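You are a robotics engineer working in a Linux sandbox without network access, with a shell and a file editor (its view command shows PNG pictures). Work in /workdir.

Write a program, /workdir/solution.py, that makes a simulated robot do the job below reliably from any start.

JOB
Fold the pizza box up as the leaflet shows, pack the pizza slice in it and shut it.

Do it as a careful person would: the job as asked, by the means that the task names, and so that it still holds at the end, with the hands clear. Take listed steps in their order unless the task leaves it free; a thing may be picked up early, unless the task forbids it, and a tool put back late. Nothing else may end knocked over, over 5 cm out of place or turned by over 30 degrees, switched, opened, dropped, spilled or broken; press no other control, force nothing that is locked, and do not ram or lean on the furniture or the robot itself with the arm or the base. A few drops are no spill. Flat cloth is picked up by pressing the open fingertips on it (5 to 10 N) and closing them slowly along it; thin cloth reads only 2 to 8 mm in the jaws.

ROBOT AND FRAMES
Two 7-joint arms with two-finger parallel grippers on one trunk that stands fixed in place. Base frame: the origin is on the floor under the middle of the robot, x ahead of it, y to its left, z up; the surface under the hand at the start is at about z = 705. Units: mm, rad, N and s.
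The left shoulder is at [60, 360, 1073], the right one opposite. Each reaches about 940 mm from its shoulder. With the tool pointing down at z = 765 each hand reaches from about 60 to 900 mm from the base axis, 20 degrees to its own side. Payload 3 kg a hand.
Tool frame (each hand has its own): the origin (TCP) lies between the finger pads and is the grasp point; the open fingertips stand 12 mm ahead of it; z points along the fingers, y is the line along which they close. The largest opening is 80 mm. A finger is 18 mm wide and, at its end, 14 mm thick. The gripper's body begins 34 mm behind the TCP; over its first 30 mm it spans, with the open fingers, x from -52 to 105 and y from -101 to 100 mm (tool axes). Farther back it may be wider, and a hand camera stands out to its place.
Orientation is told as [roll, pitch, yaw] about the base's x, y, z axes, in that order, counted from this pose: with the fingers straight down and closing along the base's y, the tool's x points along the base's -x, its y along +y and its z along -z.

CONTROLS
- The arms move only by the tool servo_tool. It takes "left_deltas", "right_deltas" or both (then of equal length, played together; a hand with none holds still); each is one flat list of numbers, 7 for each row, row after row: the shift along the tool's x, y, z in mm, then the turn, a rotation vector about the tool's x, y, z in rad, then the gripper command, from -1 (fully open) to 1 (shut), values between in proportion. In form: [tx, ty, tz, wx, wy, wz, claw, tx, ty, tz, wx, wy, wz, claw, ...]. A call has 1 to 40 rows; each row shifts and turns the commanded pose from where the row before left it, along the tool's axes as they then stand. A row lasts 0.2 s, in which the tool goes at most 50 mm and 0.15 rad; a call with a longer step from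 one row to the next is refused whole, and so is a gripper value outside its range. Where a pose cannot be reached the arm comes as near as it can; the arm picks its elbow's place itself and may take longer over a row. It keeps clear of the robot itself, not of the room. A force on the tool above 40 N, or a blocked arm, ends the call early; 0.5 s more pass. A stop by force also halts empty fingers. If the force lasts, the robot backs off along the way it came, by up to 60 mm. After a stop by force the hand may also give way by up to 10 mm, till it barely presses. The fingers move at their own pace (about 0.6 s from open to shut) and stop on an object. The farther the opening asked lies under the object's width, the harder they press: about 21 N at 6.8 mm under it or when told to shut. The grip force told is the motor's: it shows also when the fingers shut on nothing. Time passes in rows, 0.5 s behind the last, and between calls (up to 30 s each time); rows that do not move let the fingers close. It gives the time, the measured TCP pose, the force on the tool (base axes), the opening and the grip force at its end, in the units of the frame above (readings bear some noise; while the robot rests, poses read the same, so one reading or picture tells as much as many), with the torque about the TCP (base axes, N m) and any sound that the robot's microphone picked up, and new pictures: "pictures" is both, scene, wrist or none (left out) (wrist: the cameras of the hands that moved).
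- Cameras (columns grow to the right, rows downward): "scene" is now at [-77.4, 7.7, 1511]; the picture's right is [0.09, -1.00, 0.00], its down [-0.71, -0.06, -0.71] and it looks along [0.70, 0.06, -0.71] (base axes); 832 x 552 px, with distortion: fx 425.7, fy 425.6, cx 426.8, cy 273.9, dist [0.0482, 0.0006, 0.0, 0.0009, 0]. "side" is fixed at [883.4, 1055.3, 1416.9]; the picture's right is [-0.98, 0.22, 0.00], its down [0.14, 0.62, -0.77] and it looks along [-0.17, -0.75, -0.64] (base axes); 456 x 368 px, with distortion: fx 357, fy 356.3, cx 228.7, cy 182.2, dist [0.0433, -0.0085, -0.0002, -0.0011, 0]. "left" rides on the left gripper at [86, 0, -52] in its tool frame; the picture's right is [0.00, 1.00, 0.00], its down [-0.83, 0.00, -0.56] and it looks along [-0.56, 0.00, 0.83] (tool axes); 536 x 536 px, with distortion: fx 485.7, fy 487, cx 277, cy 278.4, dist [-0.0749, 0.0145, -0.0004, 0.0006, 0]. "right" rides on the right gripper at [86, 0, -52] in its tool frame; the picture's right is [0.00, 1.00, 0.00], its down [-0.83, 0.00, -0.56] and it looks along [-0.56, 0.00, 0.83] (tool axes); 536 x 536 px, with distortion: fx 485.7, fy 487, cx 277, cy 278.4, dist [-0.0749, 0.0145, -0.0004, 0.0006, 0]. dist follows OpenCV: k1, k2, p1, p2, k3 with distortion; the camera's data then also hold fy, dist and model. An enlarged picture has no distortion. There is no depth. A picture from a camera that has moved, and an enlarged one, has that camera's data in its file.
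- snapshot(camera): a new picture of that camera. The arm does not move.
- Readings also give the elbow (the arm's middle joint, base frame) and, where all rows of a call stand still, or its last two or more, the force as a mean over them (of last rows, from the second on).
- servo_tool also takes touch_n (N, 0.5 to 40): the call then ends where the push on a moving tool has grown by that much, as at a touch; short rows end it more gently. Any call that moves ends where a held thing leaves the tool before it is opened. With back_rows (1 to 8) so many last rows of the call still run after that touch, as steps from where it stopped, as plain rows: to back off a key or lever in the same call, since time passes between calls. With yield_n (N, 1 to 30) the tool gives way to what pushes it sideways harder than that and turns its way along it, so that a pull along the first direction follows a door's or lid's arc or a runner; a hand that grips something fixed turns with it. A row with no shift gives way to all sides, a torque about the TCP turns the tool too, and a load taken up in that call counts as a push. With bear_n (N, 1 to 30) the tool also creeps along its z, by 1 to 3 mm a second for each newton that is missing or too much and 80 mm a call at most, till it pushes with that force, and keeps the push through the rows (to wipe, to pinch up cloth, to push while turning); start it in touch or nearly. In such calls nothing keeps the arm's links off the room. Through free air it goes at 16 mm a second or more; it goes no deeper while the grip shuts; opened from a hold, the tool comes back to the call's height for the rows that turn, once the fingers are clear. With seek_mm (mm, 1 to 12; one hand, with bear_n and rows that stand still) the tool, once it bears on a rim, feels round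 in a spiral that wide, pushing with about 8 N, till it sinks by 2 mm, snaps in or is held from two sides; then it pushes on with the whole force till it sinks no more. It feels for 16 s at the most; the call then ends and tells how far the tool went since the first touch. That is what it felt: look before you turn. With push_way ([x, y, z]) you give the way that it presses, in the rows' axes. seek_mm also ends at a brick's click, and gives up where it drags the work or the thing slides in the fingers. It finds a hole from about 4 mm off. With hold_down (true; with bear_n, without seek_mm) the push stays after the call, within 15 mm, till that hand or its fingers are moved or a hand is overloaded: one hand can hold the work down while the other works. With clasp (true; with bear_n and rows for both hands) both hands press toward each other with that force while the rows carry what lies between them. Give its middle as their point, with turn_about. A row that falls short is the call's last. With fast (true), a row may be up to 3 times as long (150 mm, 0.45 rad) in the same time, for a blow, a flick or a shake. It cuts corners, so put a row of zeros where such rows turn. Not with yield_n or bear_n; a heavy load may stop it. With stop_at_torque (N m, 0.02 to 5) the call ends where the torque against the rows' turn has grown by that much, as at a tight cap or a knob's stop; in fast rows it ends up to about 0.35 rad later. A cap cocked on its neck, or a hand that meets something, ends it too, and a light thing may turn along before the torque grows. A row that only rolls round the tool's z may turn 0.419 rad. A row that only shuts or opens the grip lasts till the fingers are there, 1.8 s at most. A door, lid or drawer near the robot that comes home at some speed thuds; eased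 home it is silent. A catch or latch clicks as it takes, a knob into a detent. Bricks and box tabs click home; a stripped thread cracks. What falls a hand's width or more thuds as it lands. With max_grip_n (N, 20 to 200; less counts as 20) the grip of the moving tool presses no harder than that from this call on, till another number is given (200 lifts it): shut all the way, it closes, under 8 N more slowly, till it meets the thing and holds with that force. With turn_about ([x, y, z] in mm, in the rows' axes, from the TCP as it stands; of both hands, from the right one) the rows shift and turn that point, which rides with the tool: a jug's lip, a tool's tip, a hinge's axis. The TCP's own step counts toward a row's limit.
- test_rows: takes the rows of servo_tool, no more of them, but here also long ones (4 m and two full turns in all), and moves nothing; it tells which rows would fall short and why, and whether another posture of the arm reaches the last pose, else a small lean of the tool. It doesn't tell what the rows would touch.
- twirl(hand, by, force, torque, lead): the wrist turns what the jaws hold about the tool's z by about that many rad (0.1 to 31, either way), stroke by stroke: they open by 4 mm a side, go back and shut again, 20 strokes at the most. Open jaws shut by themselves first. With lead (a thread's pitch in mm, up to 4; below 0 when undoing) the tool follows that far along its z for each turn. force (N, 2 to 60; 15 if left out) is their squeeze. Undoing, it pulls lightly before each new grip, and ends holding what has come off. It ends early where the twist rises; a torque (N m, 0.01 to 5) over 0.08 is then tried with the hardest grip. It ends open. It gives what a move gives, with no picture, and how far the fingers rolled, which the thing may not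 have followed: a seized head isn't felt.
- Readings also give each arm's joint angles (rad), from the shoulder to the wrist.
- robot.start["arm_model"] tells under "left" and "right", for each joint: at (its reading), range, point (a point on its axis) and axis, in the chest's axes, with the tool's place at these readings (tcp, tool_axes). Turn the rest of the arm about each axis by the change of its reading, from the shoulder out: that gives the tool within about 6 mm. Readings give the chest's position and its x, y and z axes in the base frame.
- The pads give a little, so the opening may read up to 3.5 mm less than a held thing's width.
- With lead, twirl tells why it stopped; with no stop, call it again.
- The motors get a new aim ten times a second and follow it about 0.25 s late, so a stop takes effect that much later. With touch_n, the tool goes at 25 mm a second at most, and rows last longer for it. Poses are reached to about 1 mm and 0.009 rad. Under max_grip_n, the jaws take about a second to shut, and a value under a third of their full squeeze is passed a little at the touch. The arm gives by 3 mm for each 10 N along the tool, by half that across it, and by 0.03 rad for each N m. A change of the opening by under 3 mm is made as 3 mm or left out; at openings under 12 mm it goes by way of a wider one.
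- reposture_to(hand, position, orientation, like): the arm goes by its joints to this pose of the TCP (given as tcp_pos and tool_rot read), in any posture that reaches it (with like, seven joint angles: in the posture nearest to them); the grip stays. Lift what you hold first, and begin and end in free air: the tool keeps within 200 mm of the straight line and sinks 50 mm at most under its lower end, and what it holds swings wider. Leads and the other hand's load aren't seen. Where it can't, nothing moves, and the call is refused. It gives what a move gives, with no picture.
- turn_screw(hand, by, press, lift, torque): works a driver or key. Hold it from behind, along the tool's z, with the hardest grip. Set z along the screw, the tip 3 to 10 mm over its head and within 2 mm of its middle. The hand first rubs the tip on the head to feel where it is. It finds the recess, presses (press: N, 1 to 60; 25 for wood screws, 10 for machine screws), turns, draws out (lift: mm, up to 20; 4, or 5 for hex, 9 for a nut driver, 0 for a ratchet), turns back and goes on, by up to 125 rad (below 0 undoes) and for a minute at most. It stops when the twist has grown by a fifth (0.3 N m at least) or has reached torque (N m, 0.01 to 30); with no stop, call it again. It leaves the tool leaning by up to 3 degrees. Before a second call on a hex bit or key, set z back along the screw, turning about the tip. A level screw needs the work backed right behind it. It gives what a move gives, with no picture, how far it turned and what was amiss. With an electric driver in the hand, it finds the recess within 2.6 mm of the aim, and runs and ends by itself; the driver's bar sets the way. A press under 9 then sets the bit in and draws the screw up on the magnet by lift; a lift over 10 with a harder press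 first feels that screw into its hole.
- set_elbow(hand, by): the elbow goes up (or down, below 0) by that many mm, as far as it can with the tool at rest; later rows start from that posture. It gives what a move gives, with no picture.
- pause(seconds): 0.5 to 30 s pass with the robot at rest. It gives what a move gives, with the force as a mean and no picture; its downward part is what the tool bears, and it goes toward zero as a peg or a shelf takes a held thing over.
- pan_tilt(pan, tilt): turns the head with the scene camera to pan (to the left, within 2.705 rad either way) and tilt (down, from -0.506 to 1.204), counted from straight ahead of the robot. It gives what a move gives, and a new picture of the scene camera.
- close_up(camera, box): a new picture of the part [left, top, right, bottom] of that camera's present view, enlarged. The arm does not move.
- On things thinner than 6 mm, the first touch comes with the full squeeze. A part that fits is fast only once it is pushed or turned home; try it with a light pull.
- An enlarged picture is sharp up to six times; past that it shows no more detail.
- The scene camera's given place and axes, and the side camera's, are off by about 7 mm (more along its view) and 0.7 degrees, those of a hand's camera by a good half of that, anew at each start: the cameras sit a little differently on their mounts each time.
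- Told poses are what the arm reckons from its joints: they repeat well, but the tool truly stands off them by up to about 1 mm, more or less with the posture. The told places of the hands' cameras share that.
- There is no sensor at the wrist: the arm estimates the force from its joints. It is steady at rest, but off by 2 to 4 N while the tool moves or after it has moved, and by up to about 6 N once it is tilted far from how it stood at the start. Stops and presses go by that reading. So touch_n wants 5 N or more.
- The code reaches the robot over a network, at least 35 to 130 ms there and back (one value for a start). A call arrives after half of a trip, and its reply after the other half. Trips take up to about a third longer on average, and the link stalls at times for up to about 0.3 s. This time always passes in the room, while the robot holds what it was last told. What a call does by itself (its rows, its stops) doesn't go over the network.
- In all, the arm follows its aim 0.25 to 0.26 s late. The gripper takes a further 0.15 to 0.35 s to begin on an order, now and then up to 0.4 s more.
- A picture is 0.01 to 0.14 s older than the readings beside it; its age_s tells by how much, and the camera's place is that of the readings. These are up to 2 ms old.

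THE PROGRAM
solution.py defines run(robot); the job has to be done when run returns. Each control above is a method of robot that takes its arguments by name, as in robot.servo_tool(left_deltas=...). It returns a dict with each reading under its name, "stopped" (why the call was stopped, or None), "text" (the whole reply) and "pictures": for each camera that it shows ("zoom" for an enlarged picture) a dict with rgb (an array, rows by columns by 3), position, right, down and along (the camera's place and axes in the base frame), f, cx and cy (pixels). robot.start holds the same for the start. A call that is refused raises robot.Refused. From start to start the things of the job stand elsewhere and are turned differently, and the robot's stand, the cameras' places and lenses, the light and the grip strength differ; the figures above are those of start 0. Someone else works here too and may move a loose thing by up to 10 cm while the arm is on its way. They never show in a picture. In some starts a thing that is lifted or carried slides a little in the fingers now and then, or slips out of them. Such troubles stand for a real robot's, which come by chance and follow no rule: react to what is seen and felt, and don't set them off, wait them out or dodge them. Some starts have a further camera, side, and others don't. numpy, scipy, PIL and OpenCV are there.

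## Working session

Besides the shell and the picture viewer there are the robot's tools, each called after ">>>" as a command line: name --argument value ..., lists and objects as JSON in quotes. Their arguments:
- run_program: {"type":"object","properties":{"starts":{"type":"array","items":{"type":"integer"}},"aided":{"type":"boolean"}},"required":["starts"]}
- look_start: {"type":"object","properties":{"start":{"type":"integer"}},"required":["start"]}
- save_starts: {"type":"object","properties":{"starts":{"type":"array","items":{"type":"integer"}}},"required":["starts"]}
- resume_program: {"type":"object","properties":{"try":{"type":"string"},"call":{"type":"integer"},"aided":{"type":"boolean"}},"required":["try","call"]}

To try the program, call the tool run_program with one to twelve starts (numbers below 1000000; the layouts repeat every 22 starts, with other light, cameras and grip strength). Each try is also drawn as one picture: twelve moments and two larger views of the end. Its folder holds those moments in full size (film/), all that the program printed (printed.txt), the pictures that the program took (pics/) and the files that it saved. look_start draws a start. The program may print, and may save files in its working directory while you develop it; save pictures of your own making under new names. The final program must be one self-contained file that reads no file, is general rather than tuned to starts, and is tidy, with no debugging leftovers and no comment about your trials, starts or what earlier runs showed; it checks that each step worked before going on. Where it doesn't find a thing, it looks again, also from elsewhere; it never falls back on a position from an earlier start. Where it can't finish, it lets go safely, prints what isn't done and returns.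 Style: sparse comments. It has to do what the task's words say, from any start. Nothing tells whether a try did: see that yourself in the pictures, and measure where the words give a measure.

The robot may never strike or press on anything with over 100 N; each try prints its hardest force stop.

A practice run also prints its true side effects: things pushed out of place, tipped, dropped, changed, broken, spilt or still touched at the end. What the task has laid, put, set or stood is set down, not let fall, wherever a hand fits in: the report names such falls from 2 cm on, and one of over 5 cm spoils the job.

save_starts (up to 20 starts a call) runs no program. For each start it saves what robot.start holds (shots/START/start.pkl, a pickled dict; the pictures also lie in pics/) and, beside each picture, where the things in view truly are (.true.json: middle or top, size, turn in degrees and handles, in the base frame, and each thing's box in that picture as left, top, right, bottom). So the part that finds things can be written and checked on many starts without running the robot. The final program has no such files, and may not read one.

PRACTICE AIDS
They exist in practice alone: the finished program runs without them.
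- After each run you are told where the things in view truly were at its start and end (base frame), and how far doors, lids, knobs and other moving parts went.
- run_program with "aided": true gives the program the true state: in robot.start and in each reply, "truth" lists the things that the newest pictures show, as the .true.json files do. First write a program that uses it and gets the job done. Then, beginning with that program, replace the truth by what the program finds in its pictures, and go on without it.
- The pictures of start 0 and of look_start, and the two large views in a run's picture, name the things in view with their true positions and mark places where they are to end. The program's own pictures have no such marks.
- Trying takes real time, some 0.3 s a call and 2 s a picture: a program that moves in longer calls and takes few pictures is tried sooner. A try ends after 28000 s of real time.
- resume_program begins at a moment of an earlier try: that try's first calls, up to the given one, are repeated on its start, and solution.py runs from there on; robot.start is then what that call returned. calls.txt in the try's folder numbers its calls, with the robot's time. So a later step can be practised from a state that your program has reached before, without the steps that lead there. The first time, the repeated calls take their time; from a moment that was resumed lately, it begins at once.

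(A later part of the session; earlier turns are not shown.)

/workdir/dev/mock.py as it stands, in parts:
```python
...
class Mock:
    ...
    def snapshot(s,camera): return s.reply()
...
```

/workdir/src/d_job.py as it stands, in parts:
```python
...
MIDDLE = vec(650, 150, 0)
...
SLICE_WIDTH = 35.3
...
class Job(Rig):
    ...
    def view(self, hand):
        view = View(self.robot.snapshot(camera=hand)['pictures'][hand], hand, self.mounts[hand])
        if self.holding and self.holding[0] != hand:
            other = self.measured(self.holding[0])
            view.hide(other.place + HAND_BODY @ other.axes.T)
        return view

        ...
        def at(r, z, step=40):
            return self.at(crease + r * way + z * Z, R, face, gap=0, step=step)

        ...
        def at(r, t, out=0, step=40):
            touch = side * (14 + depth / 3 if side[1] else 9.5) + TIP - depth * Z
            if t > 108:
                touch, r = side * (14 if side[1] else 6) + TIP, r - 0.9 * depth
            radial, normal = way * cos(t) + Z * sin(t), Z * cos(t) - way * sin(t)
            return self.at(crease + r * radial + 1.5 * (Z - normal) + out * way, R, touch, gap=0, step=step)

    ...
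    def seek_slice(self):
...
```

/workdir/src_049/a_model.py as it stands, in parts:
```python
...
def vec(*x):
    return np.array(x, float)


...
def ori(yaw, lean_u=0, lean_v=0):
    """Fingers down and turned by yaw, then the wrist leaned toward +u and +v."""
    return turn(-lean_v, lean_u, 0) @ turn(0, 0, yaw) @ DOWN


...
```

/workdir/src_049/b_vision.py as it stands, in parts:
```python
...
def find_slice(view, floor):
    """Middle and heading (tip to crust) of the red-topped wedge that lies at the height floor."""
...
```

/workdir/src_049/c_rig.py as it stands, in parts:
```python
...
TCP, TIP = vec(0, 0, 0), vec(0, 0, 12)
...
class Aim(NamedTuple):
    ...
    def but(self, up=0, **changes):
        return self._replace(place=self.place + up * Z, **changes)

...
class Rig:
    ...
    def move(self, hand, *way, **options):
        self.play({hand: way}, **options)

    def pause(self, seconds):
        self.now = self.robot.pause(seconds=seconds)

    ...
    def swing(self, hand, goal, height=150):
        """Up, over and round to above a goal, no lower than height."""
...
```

>>> run_program --starts '[61,83,141,142,143]' --aided true

```text
start 61: the program ran to its end; ended at 16 s after 13 calls; force stops 0; side effects: pizza slice is still touched; picture: runs/051_start61/film.png
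truly, at the start (base frame, mm): pizza box middle [729.0, 169.0, 706.0], turned -17.0 degrees; pizza slice middle [769.0, -116.0, 726.0], turned -97.0 degrees; pizza box inside top [730.0, 171.0, 708.0], turned -17.0 degrees; pizza box left back ear middle [658.0, 297.0, 706.0], turned to 0.0 degrees (shut 90.0, open 0.0); pizza box left side middle [628.0, 201.0, 706.0], turned to -0.0 degrees (shut 90.0, open 0.0); pizza box left lid wing middle [701.0, 394.0, 706.0], turned to 0.0 degrees (shut 90.0, open 0.0); pizza box left front ear middle [598.0, 106.0, 706.0], turned to -0.0 degrees (shut 90.0, open 0.0); pizza box inner wall middle [678.0, 8.0, 706.0], turned to -0.0 degrees (shut 90.0, open 0.0); pizza box back wall middle [760.0, 268.0, 706.0], turned to -0.0 degrees (shut 90.0, open 0.0); pizza box wall top middle [688.0, 39.0, 706.0], turned to -0.0 degrees (shut 90.0, open 0.0); pizza plate middle [774.0, -117.0, 714.0], turned -97.0 degrees; pizza box lid middle [790.0, 362.0, 706.0], turned to 0.0 degrees (shut 90.0, open 0.0); pizza box front wall middle [698.0, 70.0, 706.0], turned to -0.0 degrees (shut 90.0, open 0.0); pizza box lid flap middle [818.0, 452.0, 706.0], turned to 0.0 degrees (shut 90.0, open 0.0); pizza box right front ear middle [800.0, 42.0, 706.0], turned to -0.0 degrees (shut 90.0, open 0.0); pizza box right back ear middle [860.0, 233.0, 706.0], turned to 0.0 degrees (shut 90.0, open 0.0)
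truly, at the end (base frame, mm): pizza box middle [729.0, 169.0, 706.0], turned -17.0 degrees; pizza slice middle [769.0, -115.0, 727.0], turned -97.0 degrees; pizza box inside top [730.0, 171.0, 708.0], turned -17.0 degrees; pizza plate middle [774.0, -117.0, 714.0], turned -97.0 degrees; pizza box inner wall middle [678.0, 8.0, 706.0], turned to -0.0 degrees (shut 90.0, open 0.0); pizza box right front ear middle [800.0, 42.0, 706.0], turned to -0.0 degrees (shut 90.0, open 0.0); pizza box front wall middle [698.0, 70.0, 706.0], turned to -0.0 degrees (shut 90.0, open 0.0); pizza box right side middle [830.0, 137.0, 706.0], turned to -0.0 degrees (shut 90.0, open 0.0); pizza box left front ear middle [598.0, 106.0, 706.0], turned to -0.0 degrees (shut 90.0, open 0.0); pizza box left side middle [628.0, 201.0, 706.0], turned to -0.0 degrees (shut 90.0, open 0.0); pizza box right back ear middle [860.0, 233.0, 706.0], turned to 0.0 degrees (shut 90.0, open 0.0); pizza box back wall middle [760.0, 268.0, 706.0], turned to -0.0 degrees (shut 90.0, open 0.0); pizza box left lid wing middle [701.0, 394.0, 706.0], turned to 0.0 degrees (shut 90.0, open 0.0); pizza box left back ear middle [658.0, 297.0, 706.0], turned to 0.0 degrees (shut 90.0, open 0.0)
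truly, parts that move: pizza box left back ear turns from 90 (shut) to 0 (open) degrees: 0 at the start, 0 to 0 on the way, 0 at the end; pizza box left side turns from 90 (shut) to 0 (open) degrees: -0 at the start, -0 to -0 on the way, -0 at the end; pizza box left lid wing turns from 90 (shut) to 0 (open) degrees: 0 at the start, 0 to 0 on the way, 0 at the end; pizza box left front ear turns from 90 (shut) to 0 (open) degrees: -0 at the start, -0 to -0 on the way, -0 at the end; pizza box inner wall turns from 90 (shut) to 0 (open) degrees: -0 at the start, -0 to -0 on the way, -0 at the end; pizza box back wall turns from 90 (shut) to 0 (open) degrees: -0 at the start, -0 to -0 on the way, -0 at the end; pizza box wall top turns from 90 (shut) to 0 (open) degrees: -0 at the start, -0 to -0 on the way, -0 at the end; pizza box lid turns from 90 (shut) to 0 (open) degrees: 0 at the start, 0 to 0 on the way, 0 at the end
stopped in row 1 (right hand): the held thing left the tool; the commanded pose is now the measured one
-13 -14 -14

start 83: the program ran to its end; ended at 29 s after 23 calls; force stops 0; side effects: none; picture: runs/051_start83/film.png
truly, at the start (base frame, mm): pizza box middle [729.0, 169.0, 706.0], turned -17.0 degrees; pizza slice middle [769.0, -116.0, 726.0], turned -97.0 degrees; pizza box inside top [730.0, 171.0, 708.0], turned -17.0 degrees; pizza box left back ear middle [658.0, 297.0, 706.0], turned to 0.0 degrees (shut 90.0, open 0.0); pizza box left lid wing middle [701.0, 394.0, 706.0], turned to 0.0 degrees (shut 90.0, open 0.0); pizza plate middle [774.0, -117.0, 714.0], turned -97.0 degrees; pizza box inner wall middle [678.0, 8.0, 706.0], turned to -0.0 degrees (shut 90.0, open 0.0); pizza box left side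 middle [628.0, 201.0, 706.0], turned to -0.0 degrees (shut 90.0, open 0.0); pizza box wall top middle [688.0, 39.0, 706.0], turned to -0.0 degrees (shut 90.0, open 0.0); pizza box back wall middle [760.0, 268.0, 706.0], turned to -0.0 degrees (shut 90.0, open 0.0); pizza box lid middle [790.0, 362.0, 706.0], turned to 0.0 degrees (shut 90.0, open 0.0); pizza box front wall middle [698.0, 70.0, 706.0], turned to -0.0 degrees (shut 90.0, open 0.0); pizza box left front ear middle [598.0, 106.0, 706.0], turned to -0.0 degrees (shut 90.0, open 0.0); pizza box right front ear middle [800.0, 42.0, 706.0], turned to -0.0 degrees (shut 90.0, open 0.0); pizza box lid flap middle [818.0, 452.0, 706.0], turned to 0.0 degrees (shut 90.0, open 0.0); pizza box right lid wing middle [881.0, 337.0, 706.0], turned to 0.0 degrees (shut 90.0, open 0.0)
truly, at the end (base frame, mm): pizza box middle [729.0, 169.0, 706.0], turned -17.0 degrees; pizza slice middle [769.0, -116.0, 726.0], turned -98.0 degrees; pizza box inside top [730.0, 171.0, 708.0], turned -17.0 degrees; pizza plate middle [774.0, -117.0, 714.0], turned -97.0 degrees; pizza box inner wall middle [678.0, 8.0, 706.0], turned to -0.0 degrees (shut 90.0, open 0.0); pizza box right front ear middle [800.0, 42.0, 706.0], turned to -0.0 degrees (shut 90.0, open 0.0); pizza box wall top middle [688.0, 39.0, 706.0], turned to -0.0 degrees (shut 90.0, open 0.0); pizza box front wall middle [698.0, 70.0, 706.0], turned to -0.0 degrees (shut 90.0, open 0.0); pizza box right side middle [830.0, 137.0, 706.0], turned to -0.0 degrees (shut 90.0, open 0.0); pizza box left front ear middle [598.0, 106.0, 706.0], turned to -0.0 degrees (shut 90.0, open 0.0); coffee pad middle [1000.0, -325.0, 711.0], turned 0.0 degrees; coffee mill middle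 [890.0, -420.0, 788.0], turned -90.0 degrees; pizza box left side middle [628.0, 201.0, 706.0], turned to -0.0 degrees (shut 90.0, open 0.0); pizza box right back ear middle [860.0, 233.0, 706.0], turned to 0.0 degrees (shut 90.0, open 0.0); pizza box left lid wing middle [701.0, 394.0, 706.0], turned to 0.0 degrees (shut 90.0, open 0.0); pizza box left back ear middle [658.0, 297.0, 706.0], turned to 0.0 degrees (shut 90.0, open 0.0)
truly, parts that move: pizza box left back ear turns from 90 (shut) to 0 (open) degrees: 0 at the start, 0 to 0 on the way, 0 at the end; pizza box left lid wing turns from 90 (shut) to 0 (open) degrees: 0 at the start, 0 to 0 on the way, 0 at the end; pizza box inner wall turns from 90 (shut) to 0 (open) degrees: -0 at the start, -0 to -0 on the way, -0 at the end; pizza box left side turns from 90 (shut) to 0 (open) degrees: -0 at the start, -0 to -0 on the way, -0 at the end; pizza box wall top turns from 90 (shut) to 0 (open) degrees: -0 at the start, -0 to -0 on the way, -0 at the end; pizza box back wall turns from 90 (shut) to 0 (open) degrees: -0 at the start, -0 to -0 on the way, -0 at the end; pizza box lid turns from 90 (shut) to 0 (open) degrees: 0 at the start, 0 to 0 on the way, 0 at the end; pizza box front wall turns from 90 (shut) to 0 (open) degrees: -0 at the start, -0 to -0 on the way, -0 at the end
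-14 -13 -14 -13 -14 -14 -13 -13 -13 -14 -14 -104

start 141: the program ran to its end; ended at 30 s after 23 calls; force stops 0; side effects: none; picture: runs/051_start141/film.png
truly, at the start (base frame, mm): pizza box middle [669.0, 197.0, 706.0], turned -13.0 degrees; pizza slice middle [666.0, -186.0, 726.0], turned -92.0 degrees; pizza box inside top [670.0, 199.0, 708.0], turned -13.0 degrees; pizza box left back ear middle [588.0, 319.0, 706.0], turned to 0.0 degrees (shut 90.0, open 0.0); pizza box left side middle [566.0, 221.0, 706.0], turned to -0.0 degrees (shut 90.0, open 0.0); pizza box back wall middle [692.0, 299.0, 706.0], turned to -0.0 degrees (shut 90.0, open 0.0); pizza box left lid wing middle [623.0, 419.0, 706.0], turned to 0.0 degrees (shut 90.0, open 0.0); pizza box left front ear middle [544.0, 123.0, 706.0], turned to -0.0 degrees (shut 90.0, open 0.0); pizza box lid middle [714.0, 395.0, 706.0], turned to 0.0 degrees (shut 90.0, open 0.0); pizza box front wall middle [646.0, 96.0, 706.0], turned to -0.0 degrees (shut 90.0, open 0.0); pizza plate middle [670.0, -186.0, 714.0], turned -92.0 degrees; pizza box wall top middle [639.0, 64.0, 706.0], turned to -0.0 degrees (shut 90.0, open 0.0); pizza box right back ear middle [795.0, 271.0, 706.0], turned to 0.0 degrees (shut 90.0, open 0.0); pizza box right side middle [773.0, 174.0, 706.0], turned to -0.0 degrees (shut 90.0, open 0.0); pizza box inner wall middle [632.0, 32.0, 706.0], turned to -0.0 degrees (shut 90.0, open 0.0); pizza box right lid wing middle [807.0, 377.0, 706.0], turned to 0.0 degrees (shut 90.0, open 0.0)
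truly, at the end (base frame, mm): pizza box middle [669.0, 197.0, 706.0], turned -13.0 degrees; pizza slice middle [666.0, -191.0, 726.0], turned -95.0 degrees; pizza box inside top [670.0, 199.0, 708.0], turned -13.0 degrees; pizza plate middle [670.0, -186.0, 714.0], turned -92.0 degrees; pizza box inner wall middle [632.0, 32.0, 706.0], turned to -0.0 degrees (shut 90.0, open 0.0); pizza box wall top middle [639.0, 64.0, 706.0], turned to -0.0 degrees (shut 90.0, open 0.0); pizza box right front ear middle [750.0, 76.0, 706.0], turned to -0.0 degrees (shut 90.0, open 0.0); coffee mill middle [790.0, -470.0, 788.0], turned -90.0 degrees; coffee pad middle [900.0, -375.0, 711.0], turned 0.0 degrees; pizza box front wall middle [646.0, 96.0, 706.0], turned to -0.0 degrees (shut 90.0, open 0.0); pizza box left lid wing middle [623.0, 419.0, 706.0], turned to 0.0 degrees (shut 90.0, open 0.0); pizza box left back ear middle [588.0, 319.0, 706.0], turned to 0.0 degrees (shut 90.0, open 0.0); pizza box left front ear middle [544.0, 123.0, 706.0], turned to -0.0 degrees (shut 90.0, open 0.0); pizza box right side middle [773.0, 174.0, 706.0], turned to -0.0 degrees (shut 90.0, open 0.0); pizza box lid middle [714.0, 395.0, 706.0], turned to 0.0 degrees (shut 90.0, open 0.0); pizza box left side middle [566.0, 221.0, 706.0], turned to -0.0 degrees (shut 90.0, open 0.0)
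truly, parts that move: pizza box left back ear turns from 90 (shut) to 0 (open) degrees: 0 at the start, 0 to 0 on the way, 0 at the end; pizza box left side turns from 90 (shut) to 0 (open) degrees: -0 at the start, -0 to -0 on the way, -0 at the end; pizza box back wall turns from 90 (shut) to 0 (open) degrees: -0 at the start, -0 to -0 on the way, -0 at the end; pizza box left lid wing turns from 90 (shut) to 0 (open) degrees: 0 at the start, 0 to 0 on the way, 0 at the end; pizza box left front ear turns from 90 (shut) to 0 (open) degrees: -0 at the start, -0 to -0 on the way, -0 at the end; pizza box lid turns from 90 (shut) to 0 (open) degrees: 0 at the start, 0 to 0 on the way, 0 at the end; pizza box front wall turns from 90 (shut) to 0 (open) degrees: -0 at the start, -0 to -0 on the way, -0 at the end; pizza box wall top turns from 90 (shut) to 0 (open) degrees: -0 at the start, -0 to -0 on the way, -0 at the end
-15 -14 -14 -15 -14 -15 -14 -14 -14 -15 -14 -104

start 142: the program crashed; ended at 15 s after 11 calls; force stops 0; side effects: pizza slice is still touched; picture: runs/051_start142/film.png
truly, at the start (base frame, mm): pizza box middle [609.0, 229.0, 706.0], turned 5.0 degrees; pizza slice middle [569.0, -84.0, 726.0], turned -86.0 degrees; pizza box inside top [609.0, 230.0, 708.0], turned 5.0 degrees; pizza box left back ear middle [494.0, 318.0, 706.0], turned to 0.0 degrees (shut 90.0, open 0.0); pizza box left lid wing middle [496.0, 424.0, 706.0], turned to 0.0 degrees (shut 90.0, open 0.0); pizza plate middle [573.0, -84.0, 714.0], turned -86.0 degrees; pizza box left side middle [503.0, 219.0, 706.0], turned to -0.0 degrees (shut 90.0, open 0.0); pizza box back wall middle [599.0, 332.0, 706.0], turned to -0.0 degrees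 (shut 90.0, open 0.0); pizza box lid middle [590.0, 430.0, 706.0], turned to 0.0 degrees (shut 90.0, open 0.0); pizza box inner wall middle [625.0, 60.0, 706.0], turned to -0.0 degrees (shut 90.0, open 0.0); coffee mill crank middle [740.0, -437.0, 903.0], turned to 0.0 degrees (shut 0.0, open 360.0); coffee mill middle [740.0, -370.0, 788.0], turned -90.0 degrees; pizza box lid flap middle [581.0, 523.0, 706.0], turned to 0.0 degrees (shut 90.0, open 0.0); coffee pad middle [850.0, -275.0, 723.0], turned 0.0 degrees; coffee mill drawer middle [718.0, -370.0, 737.0], slid to 0.0 (shut 0.0, open 75.0); pizza box wall top middle [622.0, 92.0, 706.0], turned to -0.0 degrees (shut 90.0, open 0.0)
truly, at the end (base frame, mm): pizza box middle [609.0, 229.0, 706.0], turned 5.0 degrees; pizza slice middle [569.0, -86.0, 727.0], turned -86.0 degrees; pizza box inside top [609.0, 230.0, 708.0], turned 5.0 degrees; pizza plate middle [573.0, -84.0, 714.0], turned -86.0 degrees; pizza box inner wall middle [625.0, 60.0, 706.0], turned to -0.0 degrees (shut 90.0, open 0.0); pizza box wall top middle [622.0, 92.0, 706.0], turned to -0.0 degrees (shut 90.0, open 0.0); pizza box left front ear middle [513.0, 119.0, 706.0], turned to -0.0 degrees (shut 90.0, open 0.0); pizza box front wall middle [619.0, 125.0, 706.0], turned to -0.0 degrees (shut 90.0, open 0.0); pizza box right front ear middle [724.0, 139.0, 706.0], turned to -0.0 degrees (shut 90.0, open 0.0); pizza box left lid wing middle [496.0, 424.0, 706.0], turned to 0.0 degrees (shut 90.0, open 0.0); pizza box left side middle [503.0, 219.0, 706.0], turned to -0.0 degrees (shut 90.0, open 0.0); coffee mill drawer middle [718.0, -370.0, 737.0], slid to 0.0 (shut 0.0, open 75.0); pizza box lid flap middle [581.0, 523.0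, 706.0], turned to 0.0 degrees (shut 90.0, open 0.0); pizza box lid middle [590.0, 430.0, 706.0], turned to 0.0 degrees (shut 90.0, open 0.0); coffee mill middle [740.0, -370.0, 788.0], turned -90.0 degrees; pizza box left back ear middle [494.0, 318.0, 706.0], turned to 0.0 degrees (shut 90.0, open 0.0)
truly, parts that move: pizza box left back ear turns from 90 (shut) to 0 (open) degrees: 0 at the start, 0 to 0 on the way, 0 at the end; pizza box left lid wing turns from 90 (shut) to 0 (open) degrees: 0 at the start, 0 to 0 on the way, 0 at the end; pizza box left side turns from 90 (shut) to 0 (open) degrees: -0 at the start, -0 to -0 on the way, -0 at the end; pizza box back wall turns from 90 (shut) to 0 (open) degrees: -0 at the start, -0 to -0 on the way, -0 at the end; pizza box lid turns from 90 (shut) to 0 (open) degrees: 0 at the start, 0 to 0 on the way, 0 at the end; pizza box inner wall turns from 90 (shut) to 0 (open) degrees: -0 at the start, -0 to -0 on the way, -0 at the end; coffee mill crank turns from 0 (shut) to 360 (open) degrees: 0 at the start, 0 to 0 on the way, 0 at the end; pizza box lid flap turns from 90 (shut) to 0 (open) degrees: 0 at the start, 0 to 0 on the way, 0 at the end
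Traceback (most recent call last):
  File "solution.py", line 1094, in run
    grip,facing=job.take_slice()
                ~~~~~~~~~~~~~~^^
  File "solution.py", line 966, in take_slice
    self.move('right', grip.but(gap=SLICE_WIDTH - 4.5))
    ~~~~~~~~~^^^^^^^^^^^^^^^^^^^^^^^^^^^^^^^^^^^^^^^^^^
  File "solution.py", line 451, in move
    self.play({hand: way}, **options)
    ~~~~~~~~~^^^^^^^^^^^^^^^^^^^^^^^^
  File "solution.py", line 446, in play
    raise Trouble(self.now['stopped'])
<run_path>.Trouble: stopped in row 1 (right hand): the held thing left the tool; the commanded pose is now the measured one

start 143: the program crashed; ended at 12 s after 10 calls; force stops 0; side effects: pizza slice is still touched; picture: runs/051_start143/film.png
truly, at the start (base frame, mm): pizza box middle [656.0, 188.0, 706.0], turned -5.0 degrees; pizza slice middle [664.0, -178.0, 726.0], turned -74.0 degrees; pizza box inside top [656.0, 189.0, 708.0], turned -5.0 degrees; pizza box left back ear middle [559.0, 297.0, 706.0], turned to 0.0 degrees (shut 90.0, open 0.0); pizza box left lid wing middle [580.0, 401.0, 706.0], turned to 0.0 degrees (shut 90.0, open 0.0); pizza box left side middle [550.0, 197.0, 706.0], turned to -0.0 degrees (shut 90.0, open 0.0); pizza box back wall middle [665.0, 291.0, 706.0], turned to -0.0 degrees (shut 90.0, open 0.0); pizza box lid middle [674.0, 389.0, 706.0], turned to 0.0 degrees (shut 90.0, open 0.0); pizza box lid flap middle [682.0, 482.0, 706.0], turned to 0.0 degrees (shut 90.0, open 0.0); pizza plate middle [669.0, -177.0, 714.0], turned -74.0 degrees; pizza box left front ear middle [541.0, 97.0, 706.0], turned to -0.0 degrees (shut 90.0, open 0.0); pizza box right back ear middle [770.0, 278.0, 706.0], turned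 to 0.0 degrees (shut 90.0, open 0.0); pizza box right lid wing middle [768.0, 384.0, 706.0], turned to 0.0 degrees (shut 90.0, open 0.0); pizza box inner wall middle [641.0, 19.0, 706.0], turned to -0.0 degrees (shut 90.0, open 0.0); pizza box front wall middle [647.0, 84.0, 706.0], turned to -0.0 degrees (shut 90.0, open 0.0); pizza box right side middle [762.0, 178.0, 706.0], turned to -0.0 degrees (shut 90.0, open 0.0)
truly, at the end (base frame, mm): pizza box middle [656.0, 188.0, 706.0], turned -5.0 degrees; pizza slice middle [663.0, -176.0, 727.0], turned -73.0 degrees; pizza box inside top [656.0, 189.0, 708.0], turned -5.0 degrees; pizza plate middle [669.0, -177.0, 714.0], turned -74.0 degrees; pizza box inner wall middle [641.0, 19.0, 706.0], turned to -0.0 degrees (shut 90.0, open 0.0); pizza box wall top middle [644.0, 52.0, 706.0], turned to -0.0 degrees (shut 90.0, open 0.0); pizza box front wall middle [647.0, 84.0, 706.0], turned to -0.0 degrees (shut 90.0, open 0.0); pizza box right front ear middle [753.0, 79.0, 706.0], turned to -0.0 degrees (shut 90.0, open 0.0); pizza box left front ear middle [541.0, 97.0, 706.0], turned to -0.0 degrees (shut 90.0, open 0.0); coffee mill middle [790.0, -470.0, 788.0], turned -90.0 degrees; pizza box left lid wing middle [580.0, 401.0, 706.0], turned to 0.0 degrees (shut 90.0, open 0.0); pizza box left back ear middle [559.0, 297.0, 706.0], turned to 0.0 degrees (shut 90.0, open 0.0); pizza box right side middle [762.0, 178.0, 706.0], turned to -0.0 degrees (shut 90.0, open 0.0); treat tray middle [736.0, -240.0, 388.0], turned 0.0 degrees; pizza box lid flap middle [682.0, 482.0, 706.0], turned to 0.0 degrees (shut 90.0, open 0.0); pizza box lid middle [674.0, 389.0, 706.0], turned to 0.0 degrees (shut 90.0, open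 0.0)
truly, parts that move: pizza box left back ear turns from 90 (shut) to 0 (open) degrees: 0 at the start, 0 to 0 on the way, 0 at the end; pizza box left lid wing turns from 90 (shut) to 0 (open) degrees: 0 at the start, 0 to 0 on the way, 0 at the end; pizza box left side turns from 90 (shut) to 0 (open) degrees: -0 at the start, -0 to -0 on the way, -0 at the end; pizza box back wall turns from 90 (shut) to 0 (open) degrees: -0 at the start, -0 to -0 on the way, -0 at the end; pizza box lid turns from 90 (shut) to 0 (open) degrees: 0 at the start, 0 to 0 on the way, 0 at the end; pizza box lid flap turns from 90 (shut) to 0 (open) degrees: 0 at the start, 0 to 0 on the way, 0 at the end; pizza box left front ear turns from 90 (shut) to 0 (open) degrees: -0 at the start, -0 to -0 on the way, -0 at the end; pizza box right back ear turns from 90 (shut) to 0 (open) degrees: 0 at the start, 0 to 0 on the way, 0 at the end
Traceback (most recent call last):
  File "solution.py", line 1094, in run
    grip,facing=job.take_slice()
                ~~~~~~~~~~~~~~^^
  File "solution.py", line 966, in take_slice
    self.move('right', grip.but(gap=SLICE_WIDTH - 4.5))
    ~~~~~~~~~^^^^^^^^^^^^^^^^^^^^^^^^^^^^^^^^^^^^^^^^^^
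  File "solution.py", line 451, in move
    self.play({hand: way}, **options)
    ~~~~~~~~~^^^^^^^^^^^^^^^^^^^^^^^^
  File "solution.py", line 446, in play
    raise Trouble(self.now['stopped'])
<run_path>.Trouble: stopped in row 1 (right hand): the held thing left the tool; the commanded pose is now the measured one
```

```bash
cd /workdir; for s in 61 83 141; do echo == $s; cat runs/051_start$s/carry.txt | cut -c1-120; done; tail -4 runs/051_start142/calls.txt | cut -c1-260; tail -3 runs/051_start61/calls.txt | cut -c1-300
```

```text
== 61
grip 13.5 [ -6.1  -0.1 -13.3] -97.0 [50.0, 103.0, 33.0] 30.1 17.1
stop 13.9 [ -7.    0.3 -13.8] -97.0 [50.0, 103.0, 33.0] 31.0 1.7
after 15.5 [ -7.    0.3 -13.6] -97.0 [50.0, 103.0, 33.0] 31.6 2.5
== 83
grip 11.7 [ -7.8   0.3 -14. ] -97.0 [50.0, 103.0, 33.0] 31.1 3.7
up 12.9 [ -7.3   0.9 -13.2] -97.0 [50.0, 103.0, 33.0] 31.1 3.4
up 14.2 [ -7.8   0.9 -13.9] -97.0 [50.0, 103.0, 33.0] 31.1 3.1
go 15.4 [ -7.6   0.7 -13.4] -95.0 [50.0, 103.0, 33.0] 31.1 3.3
go 16.5 [ -7.8   0.3 -14.4] -91.0 [50.0, 103.0, 33.0] 31.1 3.3
go 17.8 [ -7.3  -0.6 -13.5] -89.0 [50.0, 103.0, 33.0] 31.1 3.1
go 19.0 [ -7.4  -0.4 -13.3] -86.0 [50.0, 103.0, 33.0] 31.1 2.9
go 20.1 [ -7.8  -0.3 -13.1] -88.0 [50.0, 103.0, 33.0] 31.1 3.2
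go 21.3 [ -8.    0.5 -13.1] -92.0 [50.0, 103.0, 33.0] 31.1 2.9
go 22.6 [ -7.4   0.3 -13.8] -94.0 [50.0, 103.0, 33.0] 31.1 2.9
go 23.9 [ -8.    0.6 -13.5] -97.0 [50.0, 103.0, 33.0] 31.1 3.4
down 28.8 [  -7.9    1.7 -103.8] -98.0 [50.0, 103.0, 33.0] 46.0 0.1
== 141
grip 12.8 [-11.2   1.3 -15. ] -94.0 [50.0, 103.0, 33.0] 32.0 4.8
up 14.1 [-11.3   1.9 -14.5] -94.0 [50.0, 103.0, 33.0] 31.7 3.9
up 15.5 [-11.2   1.2 -14.1] -94.0 [50.0, 103.0, 33.0] 31.7 4.3
go 16.7 [-11.2   1.  -14.7] -93.0 [50.0, 103.0, 33.0] 31.7 4.3
go 17.9 [-11.    1.1 -14.2] -91.0 [50.0, 103.0, 33.0] 31.7 4.6
go 19.1 [-11.1   0.3 -14.8] -90.0 [50.0, 103.0, 33.0] 31.7 4.4
go 20.4 [-10.5   0.  -14.3] -88.0 [50.0, 103.0, 33.0] 31.7 4.2
go 21.6 [-11.5   0.3 -14.5] -90.0 [50.0, 103.0, 33.0] 31.7 4.6
go 22.8 [-11.    0.8 -14.2] -91.0 [50.0, 103.0, 33.0] 31.7 4.3
go 24.1 [-10.6   1.2 -15. ] -93.0 [50.0, 103.0, 33.0] 31.7 4.5
go 25.3 [-11.3   1.  -14.4] -95.0 [50.0, 103.0, 33.0] 31.7 4.2
down 30.3 [ -10.6    1.9 -104.1] -95.0 [50.0, 103.0, 33.0] 46.7 0.0
8 10.5 s snapshot
9 12.0 s servo_tool
10 13.6 s servo_tool
11 15.4 s servo_tool
11 13.9 s servo_tool
12 14.0 s snapshot
13 15.5 s pause
```

```bash
cd /workdir; awk 'BEGIN{RS="";ORS="\n\n"} NR==324' runs/050_start61/log.txt | cut -c1-150 | head -8
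cat > src/t.py <<'E'

def run(robot):
    job = Job(robot)
    T={t['name']:t for t in robot.start['truth']}
    job.pose=MIDDLE
    job.plate=vec(*T['pizza plate']['centre'][:2]) if 'pizza plate' in T else vec(640,-170)
    job.swing('left',job.aim['left']._replace(place=vec(450,480,1000)))
    piece=job.seek_slice()
    for k in range(2):
        grip = job.at(vec(8, 0, 35), ori(0), TCP, piece, gap=SLICE_WIDTH + 16)
        job.swing('right', grip.but(up=70), 100)
        piece=find_slice(job.view('right'),5)
    job.move('right', grip.but(step=20), max_grip_n=20)
    f=open('grip.txt','w')
    def rd(r): return f"{r['right_finger_gap']}/{r['right_gripper_force']}"
    for k,(d,mode) in enumerate(((0,'m'),(1,'m'),(2,'m'),(2,'s'),(3,'m'),(3,'s'),(1,'m'),(4,'m'),(5,'m'),(5,'s'),(2,'m'),(1,'m'))):
        job.move('right', grip.but(gap=SLICE_WIDTH + 7)); t0=job.now['t']; o=[rd(job.now)]
        job.move('right', grip.but(up=0.4*(mode=='m'),gap=SLICE_WIDTH - d),may_slip=True)
        o+=[f"[{job.now['t']-t0:.1f}{'!' if job.now['stopped'] else ''}]",rd(job.now)]
        for i in range(5):
            r=robot.snapshot(camera='right') if i<3 else robot.pause(seconds=0.5)
            if 'right_finger_gap' in r: o.append(rd(r))
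        print(d,mode,*o,f"{r['t']-t0:.1f}",file=f,flush=True)
    job.move('right', grip.but(gap=SLICE_WIDTH + 11))
    job.move('right', grip.but(up=80))
E
src/mk t
```

```text
taken
```

>>> run_program --starts '[61,142]' --aided true

```text
start 61: the program ran to its end; ended at 65 s after 95 calls; force stops 0; side effects: none; picture: runs/052_start61/film.png
truly, at the start (base frame, mm): pizza box middle [729.0, 169.0, 706.0], turned -17.0 degrees; pizza slice middle [769.0, -116.0, 726.0], turned -97.0 degrees; pizza box inside top [730.0, 171.0, 708.0], turned -17.0 degrees; pizza box left back ear middle [658.0, 297.0, 706.0], turned to 0.0 degrees (shut 90.0, open 0.0); pizza box left side middle [628.0, 201.0, 706.0], turned to -0.0 degrees (shut 90.0, open 0.0); pizza box left lid wing middle [701.0, 394.0, 706.0], turned to 0.0 degrees (shut 90.0, open 0.0); pizza box left front ear middle [598.0, 106.0, 706.0], turned to -0.0 degrees (shut 90.0, open 0.0); pizza box inner wall middle [678.0, 8.0, 706.0], turned to -0.0 degrees (shut 90.0, open 0.0); pizza box back wall middle [760.0, 268.0, 706.0], turned to -0.0 degrees (shut 90.0, open 0.0); pizza box wall top middle [688.0, 39.0, 706.0], turned to -0.0 degrees (shut 90.0, open 0.0); pizza plate middle [774.0, -117.0, 714.0], turned -97.0 degrees; pizza box lid middle [790.0, 362.0, 706.0], turned to 0.0 degrees (shut 90.0, open 0.0); pizza box front wall middle [698.0, 70.0, 706.0], turned to -0.0 degrees (shut 90.0, open 0.0); pizza box lid flap middle [818.0, 452.0, 706.0], turned to 0.0 degrees (shut 90.0, open 0.0); pizza box right front ear middle [800.0, 42.0, 706.0], turned to -0.0 degrees (shut 90.0, open 0.0); pizza box right back ear middle [860.0, 233.0, 706.0], turned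 to 0.0 degrees (shut 90.0, open 0.0)
truly, at the end (base frame, mm): pizza box middle [729.0, 169.0, 706.0], turned -17.0 degrees; pizza slice middle [770.0, -115.0, 726.0], turned -97.0 degrees; pizza box inside top [730.0, 171.0, 708.0], turned -17.0 degrees; pizza plate middle [774.0, -117.0, 714.0], turned -97.0 degrees; pizza box inner wall middle [678.0, 8.0, 706.0], turned to -0.0 degrees (shut 90.0, open 0.0); pizza box right front ear middle [800.0, 42.0, 706.0], turned to -0.0 degrees (shut 90.0, open 0.0); pizza box front wall middle [698.0, 70.0, 706.0], turned to -0.0 degrees (shut 90.0, open 0.0); pizza box right side middle [830.0, 137.0, 706.0], turned to -0.0 degrees (shut 90.0, open 0.0); pizza box left front ear middle [598.0, 106.0, 706.0], turned to -0.0 degrees (shut 90.0, open 0.0); coffee pad middle [1000.0, -325.0, 711.0], turned 0.0 degrees; pizza box left side middle [628.0, 201.0, 706.0], turned to -0.0 degrees (shut 90.0, open 0.0); pizza box right back ear middle [860.0, 233.0, 706.0], turned to 0.0 degrees (shut 90.0, open 0.0); pizza box left lid wing middle [701.0, 394.0, 706.0], turned to 0.0 degrees (shut 90.0, open 0.0); pizza box back wall middle [760.0, 268.0, 706.0], turned to -0.0 degrees (shut 90.0, open 0.0); pizza box left back ear middle [658.0, 297.0, 706.0], turned to 0.0 degrees (shut 90.0, open 0.0)
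truly, parts that move: pizza box left back ear turns from 90 (shut) to 0 (open) degrees: 0 at the start, 0 to 0 on the way, 0 at the end; pizza box left side turns from 90 (shut) to 0 (open) degrees: -0 at the start, -0 to -0 on the way, -0 at the end; pizza box left lid wing turns from 90 (shut) to 0 (open) degrees: 0 at the start, 0 to 0 on the way, 0 at the end; pizza box left front ear turns from 90 (shut) to 0 (open) degrees: -0 at the start, -0 to -0 on the way, -0 at the end; pizza box inner wall turns from 90 (shut) to 0 (open) degrees: -0 at the start, -0 to -0 on the way, -0 at the end; pizza box back wall turns from 90 (shut) to 0 (open) degrees: -0 at the start, -0 to -0 on the way, -0 at the end; pizza box wall top turns from 90 (shut) to 0 (open) degrees: -0 at the start, -0 to -0 on the way, -0 at the end; pizza box lid turns from 90 (shut) to 0 (open) degrees: 0 at the start, 0 to 0 on the way, 0 at the end

start 142: the program ran to its end; ended at 73 s after 94 calls; force stops 0; side effects: none; picture: runs/052_start142/film.png
truly, at the start (base frame, mm): pizza box middle [609.0, 229.0, 706.0], turned 5.0 degrees; pizza slice middle [569.0, -84.0, 726.0], turned -86.0 degrees; pizza box inside top [609.0, 230.0, 708.0], turned 5.0 degrees; pizza box left back ear middle [494.0, 318.0, 706.0], turned to 0.0 degrees (shut 90.0, open 0.0); pizza box left lid wing middle [496.0, 424.0, 706.0], turned to 0.0 degrees (shut 90.0, open 0.0); pizza plate middle [573.0, -84.0, 714.0], turned -86.0 degrees; pizza box left side middle [503.0, 219.0, 706.0], turned to -0.0 degrees (shut 90.0, open 0.0); pizza box back wall middle [599.0, 332.0, 706.0], turned to -0.0 degrees (shut 90.0, open 0.0); pizza box lid middle [590.0, 430.0, 706.0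], turned to 0.0 degrees (shut 90.0, open 0.0); pizza box inner wall middle [625.0, 60.0, 706.0], turned to -0.0 degrees (shut 90.0, open 0.0); coffee mill crank middle [740.0, -437.0, 903.0], turned to 0.0 degrees (shut 0.0, open 360.0); coffee mill middle [740.0, -370.0, 788.0], turned -90.0 degrees; pizza box lid flap middle [581.0, 523.0, 706.0], turned to 0.0 degrees (shut 90.0, open 0.0); coffee pad middle [850.0, -275.0, 723.0], turned 0.0 degrees; coffee mill drawer middle [718.0, -370.0, 737.0], slid to 0.0 (shut 0.0, open 75.0); pizza box wall top middle [622.0, 92.0, 706.0], turned to -0.0 degrees (shut 90.0, open 0.0)
truly, at the end (base frame, mm): pizza box middle [609.0, 229.0, 706.0], turned 5.0 degrees; pizza slice middle [569.0, -88.0, 726.0], turned -85.0 degrees; pizza box inside top [609.0, 230.0, 708.0], turned 5.0 degrees; pizza plate middle [573.0, -84.0, 714.0], turned -86.0 degrees; pizza box inner wall middle [625.0, 60.0, 706.0], turned to -0.0 degrees (shut 90.0, open 0.0); pizza box wall top middle [622.0, 92.0, 706.0], turned to -0.0 degrees (shut 90.0, open 0.0); pizza box left front ear middle [513.0, 119.0, 706.0], turned to -0.0 degrees (shut 90.0, open 0.0); pizza box front wall middle [619.0, 125.0, 706.0], turned to -0.0 degrees (shut 90.0, open 0.0); pizza box right front ear middle [724.0, 139.0, 706.0], turned to -0.0 degrees (shut 90.0, open 0.0); pizza box left lid wing middle [496.0, 424.0, 706.0], turned to 0.0 degrees (shut 90.0, open 0.0); pizza box lid flap middle [581.0, 523.0, 706.0], turned to 0.0 degrees (shut 90.0, open 0.0); coffee mill drawer middle [718.0, -370.0, 737.0], slid to 0.0 (shut 0.0, open 75.0); pizza box lid middle [590.0, 430.0, 706.0], turned to 0.0 degrees (shut 90.0, open 0.0); pizza box left side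 middle [503.0, 219.0, 706.0], turned to -0.0 degrees (shut 90.0, open 0.0); coffee mill middle [740.0, -370.0, 788.0], turned -90.0 degrees; pizza box left back ear middle [494.0, 318.0, 706.0], turned to 0.0 degrees (shut 90.0, open 0.0)
truly, parts that move: pizza box left back ear turns from 90 (shut) to 0 (open) degrees: 0 at the start, 0 to 0 on the way, 0 at the end; pizza box left lid wing turns from 90 (shut) to 0 (open) degrees: 0 at the start, 0 to 0 on the way, 0 at the end; pizza box left side turns from 90 (shut) to 0 (open) degrees: -0 at the start, -0 to -0 on the way, -0 at the end; pizza box back wall turns from 90 (shut) to 0 (open) degrees: -0 at the start, -0 to -0 on the way, -0 at the end; pizza box lid turns from 90 (shut) to 0 (open) degrees: 0 at the start, 0 to 0 on the way, 0 at the end; pizza box inner wall turns from 90 (shut) to 0 (open) degrees: -0 at the start, -0 to -0 on the way, -0 at the end; coffee mill crank turns from 0 (shut) to 360 (open) degrees: 0 at the start, 0 to 0 on the way, 0 at the end; pizza box lid flap turns from 90 (shut) to 0 (open) degrees: 0 at the start, 0 to 0 on the way, 0 at the end
```

```bash
cd /workdir; cat runs/052_start*/grip.txt
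```

```text
0 m 42.1/0.1 [1.1] 35.2/0.4 35.2/0.2 35.2/0.3 3.8
1 m 42.1/0.0 [1.3] 34.0/0.5 34.0/0.1 34.0/0.9 4.0
2 m 42.1/0.1 [1.1] 33.4/0.7 33.4/0.9 33.4/1.1 3.8
2 s 42.3/0.1 [1.0] 32.4/3.2 31.7/2.0 31.7/2.2 3.8
3 m 41.9/0.0 [1.1] 31.5/19.2 32.4/1.8 32.4/2.0 3.9
3 s 42.6/0.1 [2.0] 32.4/2.7 32.2/2.1 32.2/2.2 4.7
1 m 42.3/0.0 [1.0] 34.3/0.0 34.3/0.0 34.3/0.0 3.7
4 m 42.3/0.0 [1.2] 32.2/2.9 31.7/2.6 31.7/1.8 3.9
5 m 42.8/0.1 [1.2] 31.3/4.6 30.8/3.9 30.8/3.1 4.0
5 s 41.9/0.1 [1.0] 31.1/6.1 30.8/1.2 31.1/2.4 3.8
2 m 42.1/0.0 [1.1] 33.4/0.5 33.4/0.8 33.4/0.0 3.8
1 m 42.3/0.1 [1.2] 34.3/0.1 34.3/0.1 34.3/0.1 3.9
0 m 42.0/0.0 [0.9] 34.9/0.1 34.9/0.2 34.9/0.0 3.2
1 m 42.0/0.1 [0.9] 34.4/0.8 34.2/0.4 34.2/0.9 3.3
2 m 42.1/0.1 [1.2] 33.8/0.7 33.6/0.8 33.6/0.6 3.5
2 s 42.6/0.1 [1.2!] 28.9/10.1 33.4/0.5 33.4/0.5 3.5
3 m 42.4/0.0 [1.4!] 31.9/2.2 31.9/1.7 31.9/2.0 3.7
3 s 41.9/0.1 [1.1] 32.7/1.6 32.5/1.7 32.5/1.2 3.5
1 m 42.6/0.1 [1.1] 34.6/0.1 34.6/0.0 34.6/0.1 3.4
4 m 42.6/0.0 [1.0] 31.5/6.4 31.2/0.1 31.9/1.4 3.3
5 m 42.0/0.0 [1.2] 31.0/3.8 30.6/3.4 30.6/2.2 3.4
5 s 42.6/0.0 [0.9] 31.0/3.9 26.8/11.8 30.8/1.7 3.3
2 m 41.9/0.0 [1.1] 33.1/0.5 33.0/0.2 33.0/0.7 3.4
1 m 42.0/0.1 [1.0] 34.0/0.0 34.0/0.0 34.0/0.0 3.3
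```

```bash
cd /workdir; ls runs/050_start44/v*.pkl | tail -22 | xargs -n1 basename | tr '\n' ' '; cat dev/ov2.py | head -40; cat dev/rep.py
```

```text
v382.pkl v384.pkl v386.pkl v388.pkl v390.pkl v392.pkl v397.pkl v402.pkl v409.pkl v411.pkl v413.pkl v415.pkl v417.pkl v419.pkl v421.pkl v428.pkl v430.pkl v432.pkl v434.pkl v436.pkl v438.pkl v440.pkl import sys; B=sys.argv; sys.argv=['',B[1]]; exec(open('/workdir/dev/rep.py').read())
ims=[]
for p in B[3:]:
    d,v=load(p,readings(os.path.dirname(p))); folds={**d['folds'],**d['a']}; pose=d['p']
    px,n=edge_pixels(v,pose,outline(v,pose,folds)); sc=borne_out(v,px,n); im=np.uint8(v.rgb[...,::-1]*(0.6+0.4*v.free[...,None])).copy()
    for q,s,ok in zip(px,sc,v.sees(px)):
        if ok: cv2.circle(im,tuple(np.int32(q)),2,(0,160,0) if s>0.35 else (255,0,0),-1)
    cv2.putText(im,f"{d['n']} {agreement(v,pose,folds):.2f}",(200,530),0,0.7,(0,0,0),2); ims.append(im)
    if 'ODD' in B[1]: ims.append(cv2.cvtColor(np.uint8(np.clip(v.odd/0.3,0,1)*255),cv2.COLOR_GRAY2BGR))
n=int(B[2])
while len(ims)%n: ims.append(0*ims[0])
im=np.vstack([np.hstack(ims[i:i+n]) for i in range(0,len(ims),n)]); f=min(1,1600/im.shape[1])
cv2.imwrite('/tmp/c.png',cv2.resize(im,None,fx=f,fy=f,interpolation=cv2.INTER_AREA))
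# offline replay of Job.see on saved views: python3 dev/rep.py "EXPR" RUNGLOB
import sys,pickle,glob,os,re,ast
sys.argv,A=[''],sys.argv; exec(open('/workdir/dev/ov.py').read().split("if __name__")[0]); exec(open('/workdir/src/c_rig.py').read())
THICK=2; LEVEL=0.11; CL=0.06; DEPTHS=(0,2)
exec(A[1])
def readings(run):
    out=[];cur={}
    for blk in open(run+'/log.txt').read().split('\n\n'):
        for l in blk.split('\n'):
            m=re.match(r'((?:left|right)_(?:tcp_pos|tool_rot)): (.*)',l)
            if m: cur[m[1]]=ast.literal_eval(m[2])
        out.append(dict(cur))
    return out
BODY=np.array([(x,y,z) for x in(-40,40) for y in(-105,105) for z in(-30,-260)])
def load(p,L):
    d=get(p); v=View(d['pic'],d['hand'],d['mount']); o='left' if d['hand']=='right' else 'right'; r=L[d['n']-1]
    if o+'_tcp_pos' in r and d.get('holding',o)==o: v.hide(BODY@(Rotation.from_euler('xyz',r[o+'_tool_rot']).as_matrix()@DOWN).T+r[o+'_tcp_pos'])
    return d,v
def off(a,p): return np.r_[frame(p)[0].T[:2,:2]@(a-p)[:2],a[2]-p[2]]
if len(A)>2:
  import collections; R=collections.defaultdict(list)
  for run in sorted(glob.glob('/workdir/runs/'+A[2])):
    L=readings(run)
    for p in sorted(glob.glob(run+'/v*.pkl')):
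        d,v=load(p,L)
        if d['by']!='see' or not d['mount'].any() or d['look'] is None: continue
        rng=d['look'][1]
        if '048' in run and d['look'][0][1]==-60 and d['folds']['top']>40: continue
        folds=d['folds']; d['sure']=set(PANELS)-family(['back']) if 0<folds['back']<80 else PANELS; rng={n:folds[n] if isinstance(x,tuple) else x for n,x in rng.items()}
        pose,q=fit([v],d['pose'],folds,d['sure'],near=True)
        if q<0.85:
            f=search(v,d['pose'],folds,d['sure'],24,5)
            if f[1]>max(q+0.1,0.55): pose,q=f
        e=[read_angle(v,pose,folds,n,np.arange(hi,-1,-2.))-d['a'][n]-(d['a']['inner'] if n=='top' else 0) for n,hi in rng.items()]
        key=str(d['look'][0][1])+''.join(n[-4:].replace('near','side').replace('far','side')+'+'*int(d['a'][n]+(d['a']['inner'] if n=='top' else 0)>50) for n in rng)
        if 'VERB' in globals() and (q<0.6 or (e and abs(e[0])>8)) and not key.endswith(('top+','back')): print(p[14:],round(q,2),np.round(e),end=' | ')
        R[key].append([*off(pose,d['p']),q,e[0] if e else 0])
  for k,r in R.items():
    r=np.array(r); print(k,len(r),'med',np.median(r,0).round(1),'max',np.abs(r[:,:3]).max(0).round(1),'qmin',r[:,3].min().round(2),'ang',r[:,4].min().round(),r[:,4].max().round())
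```

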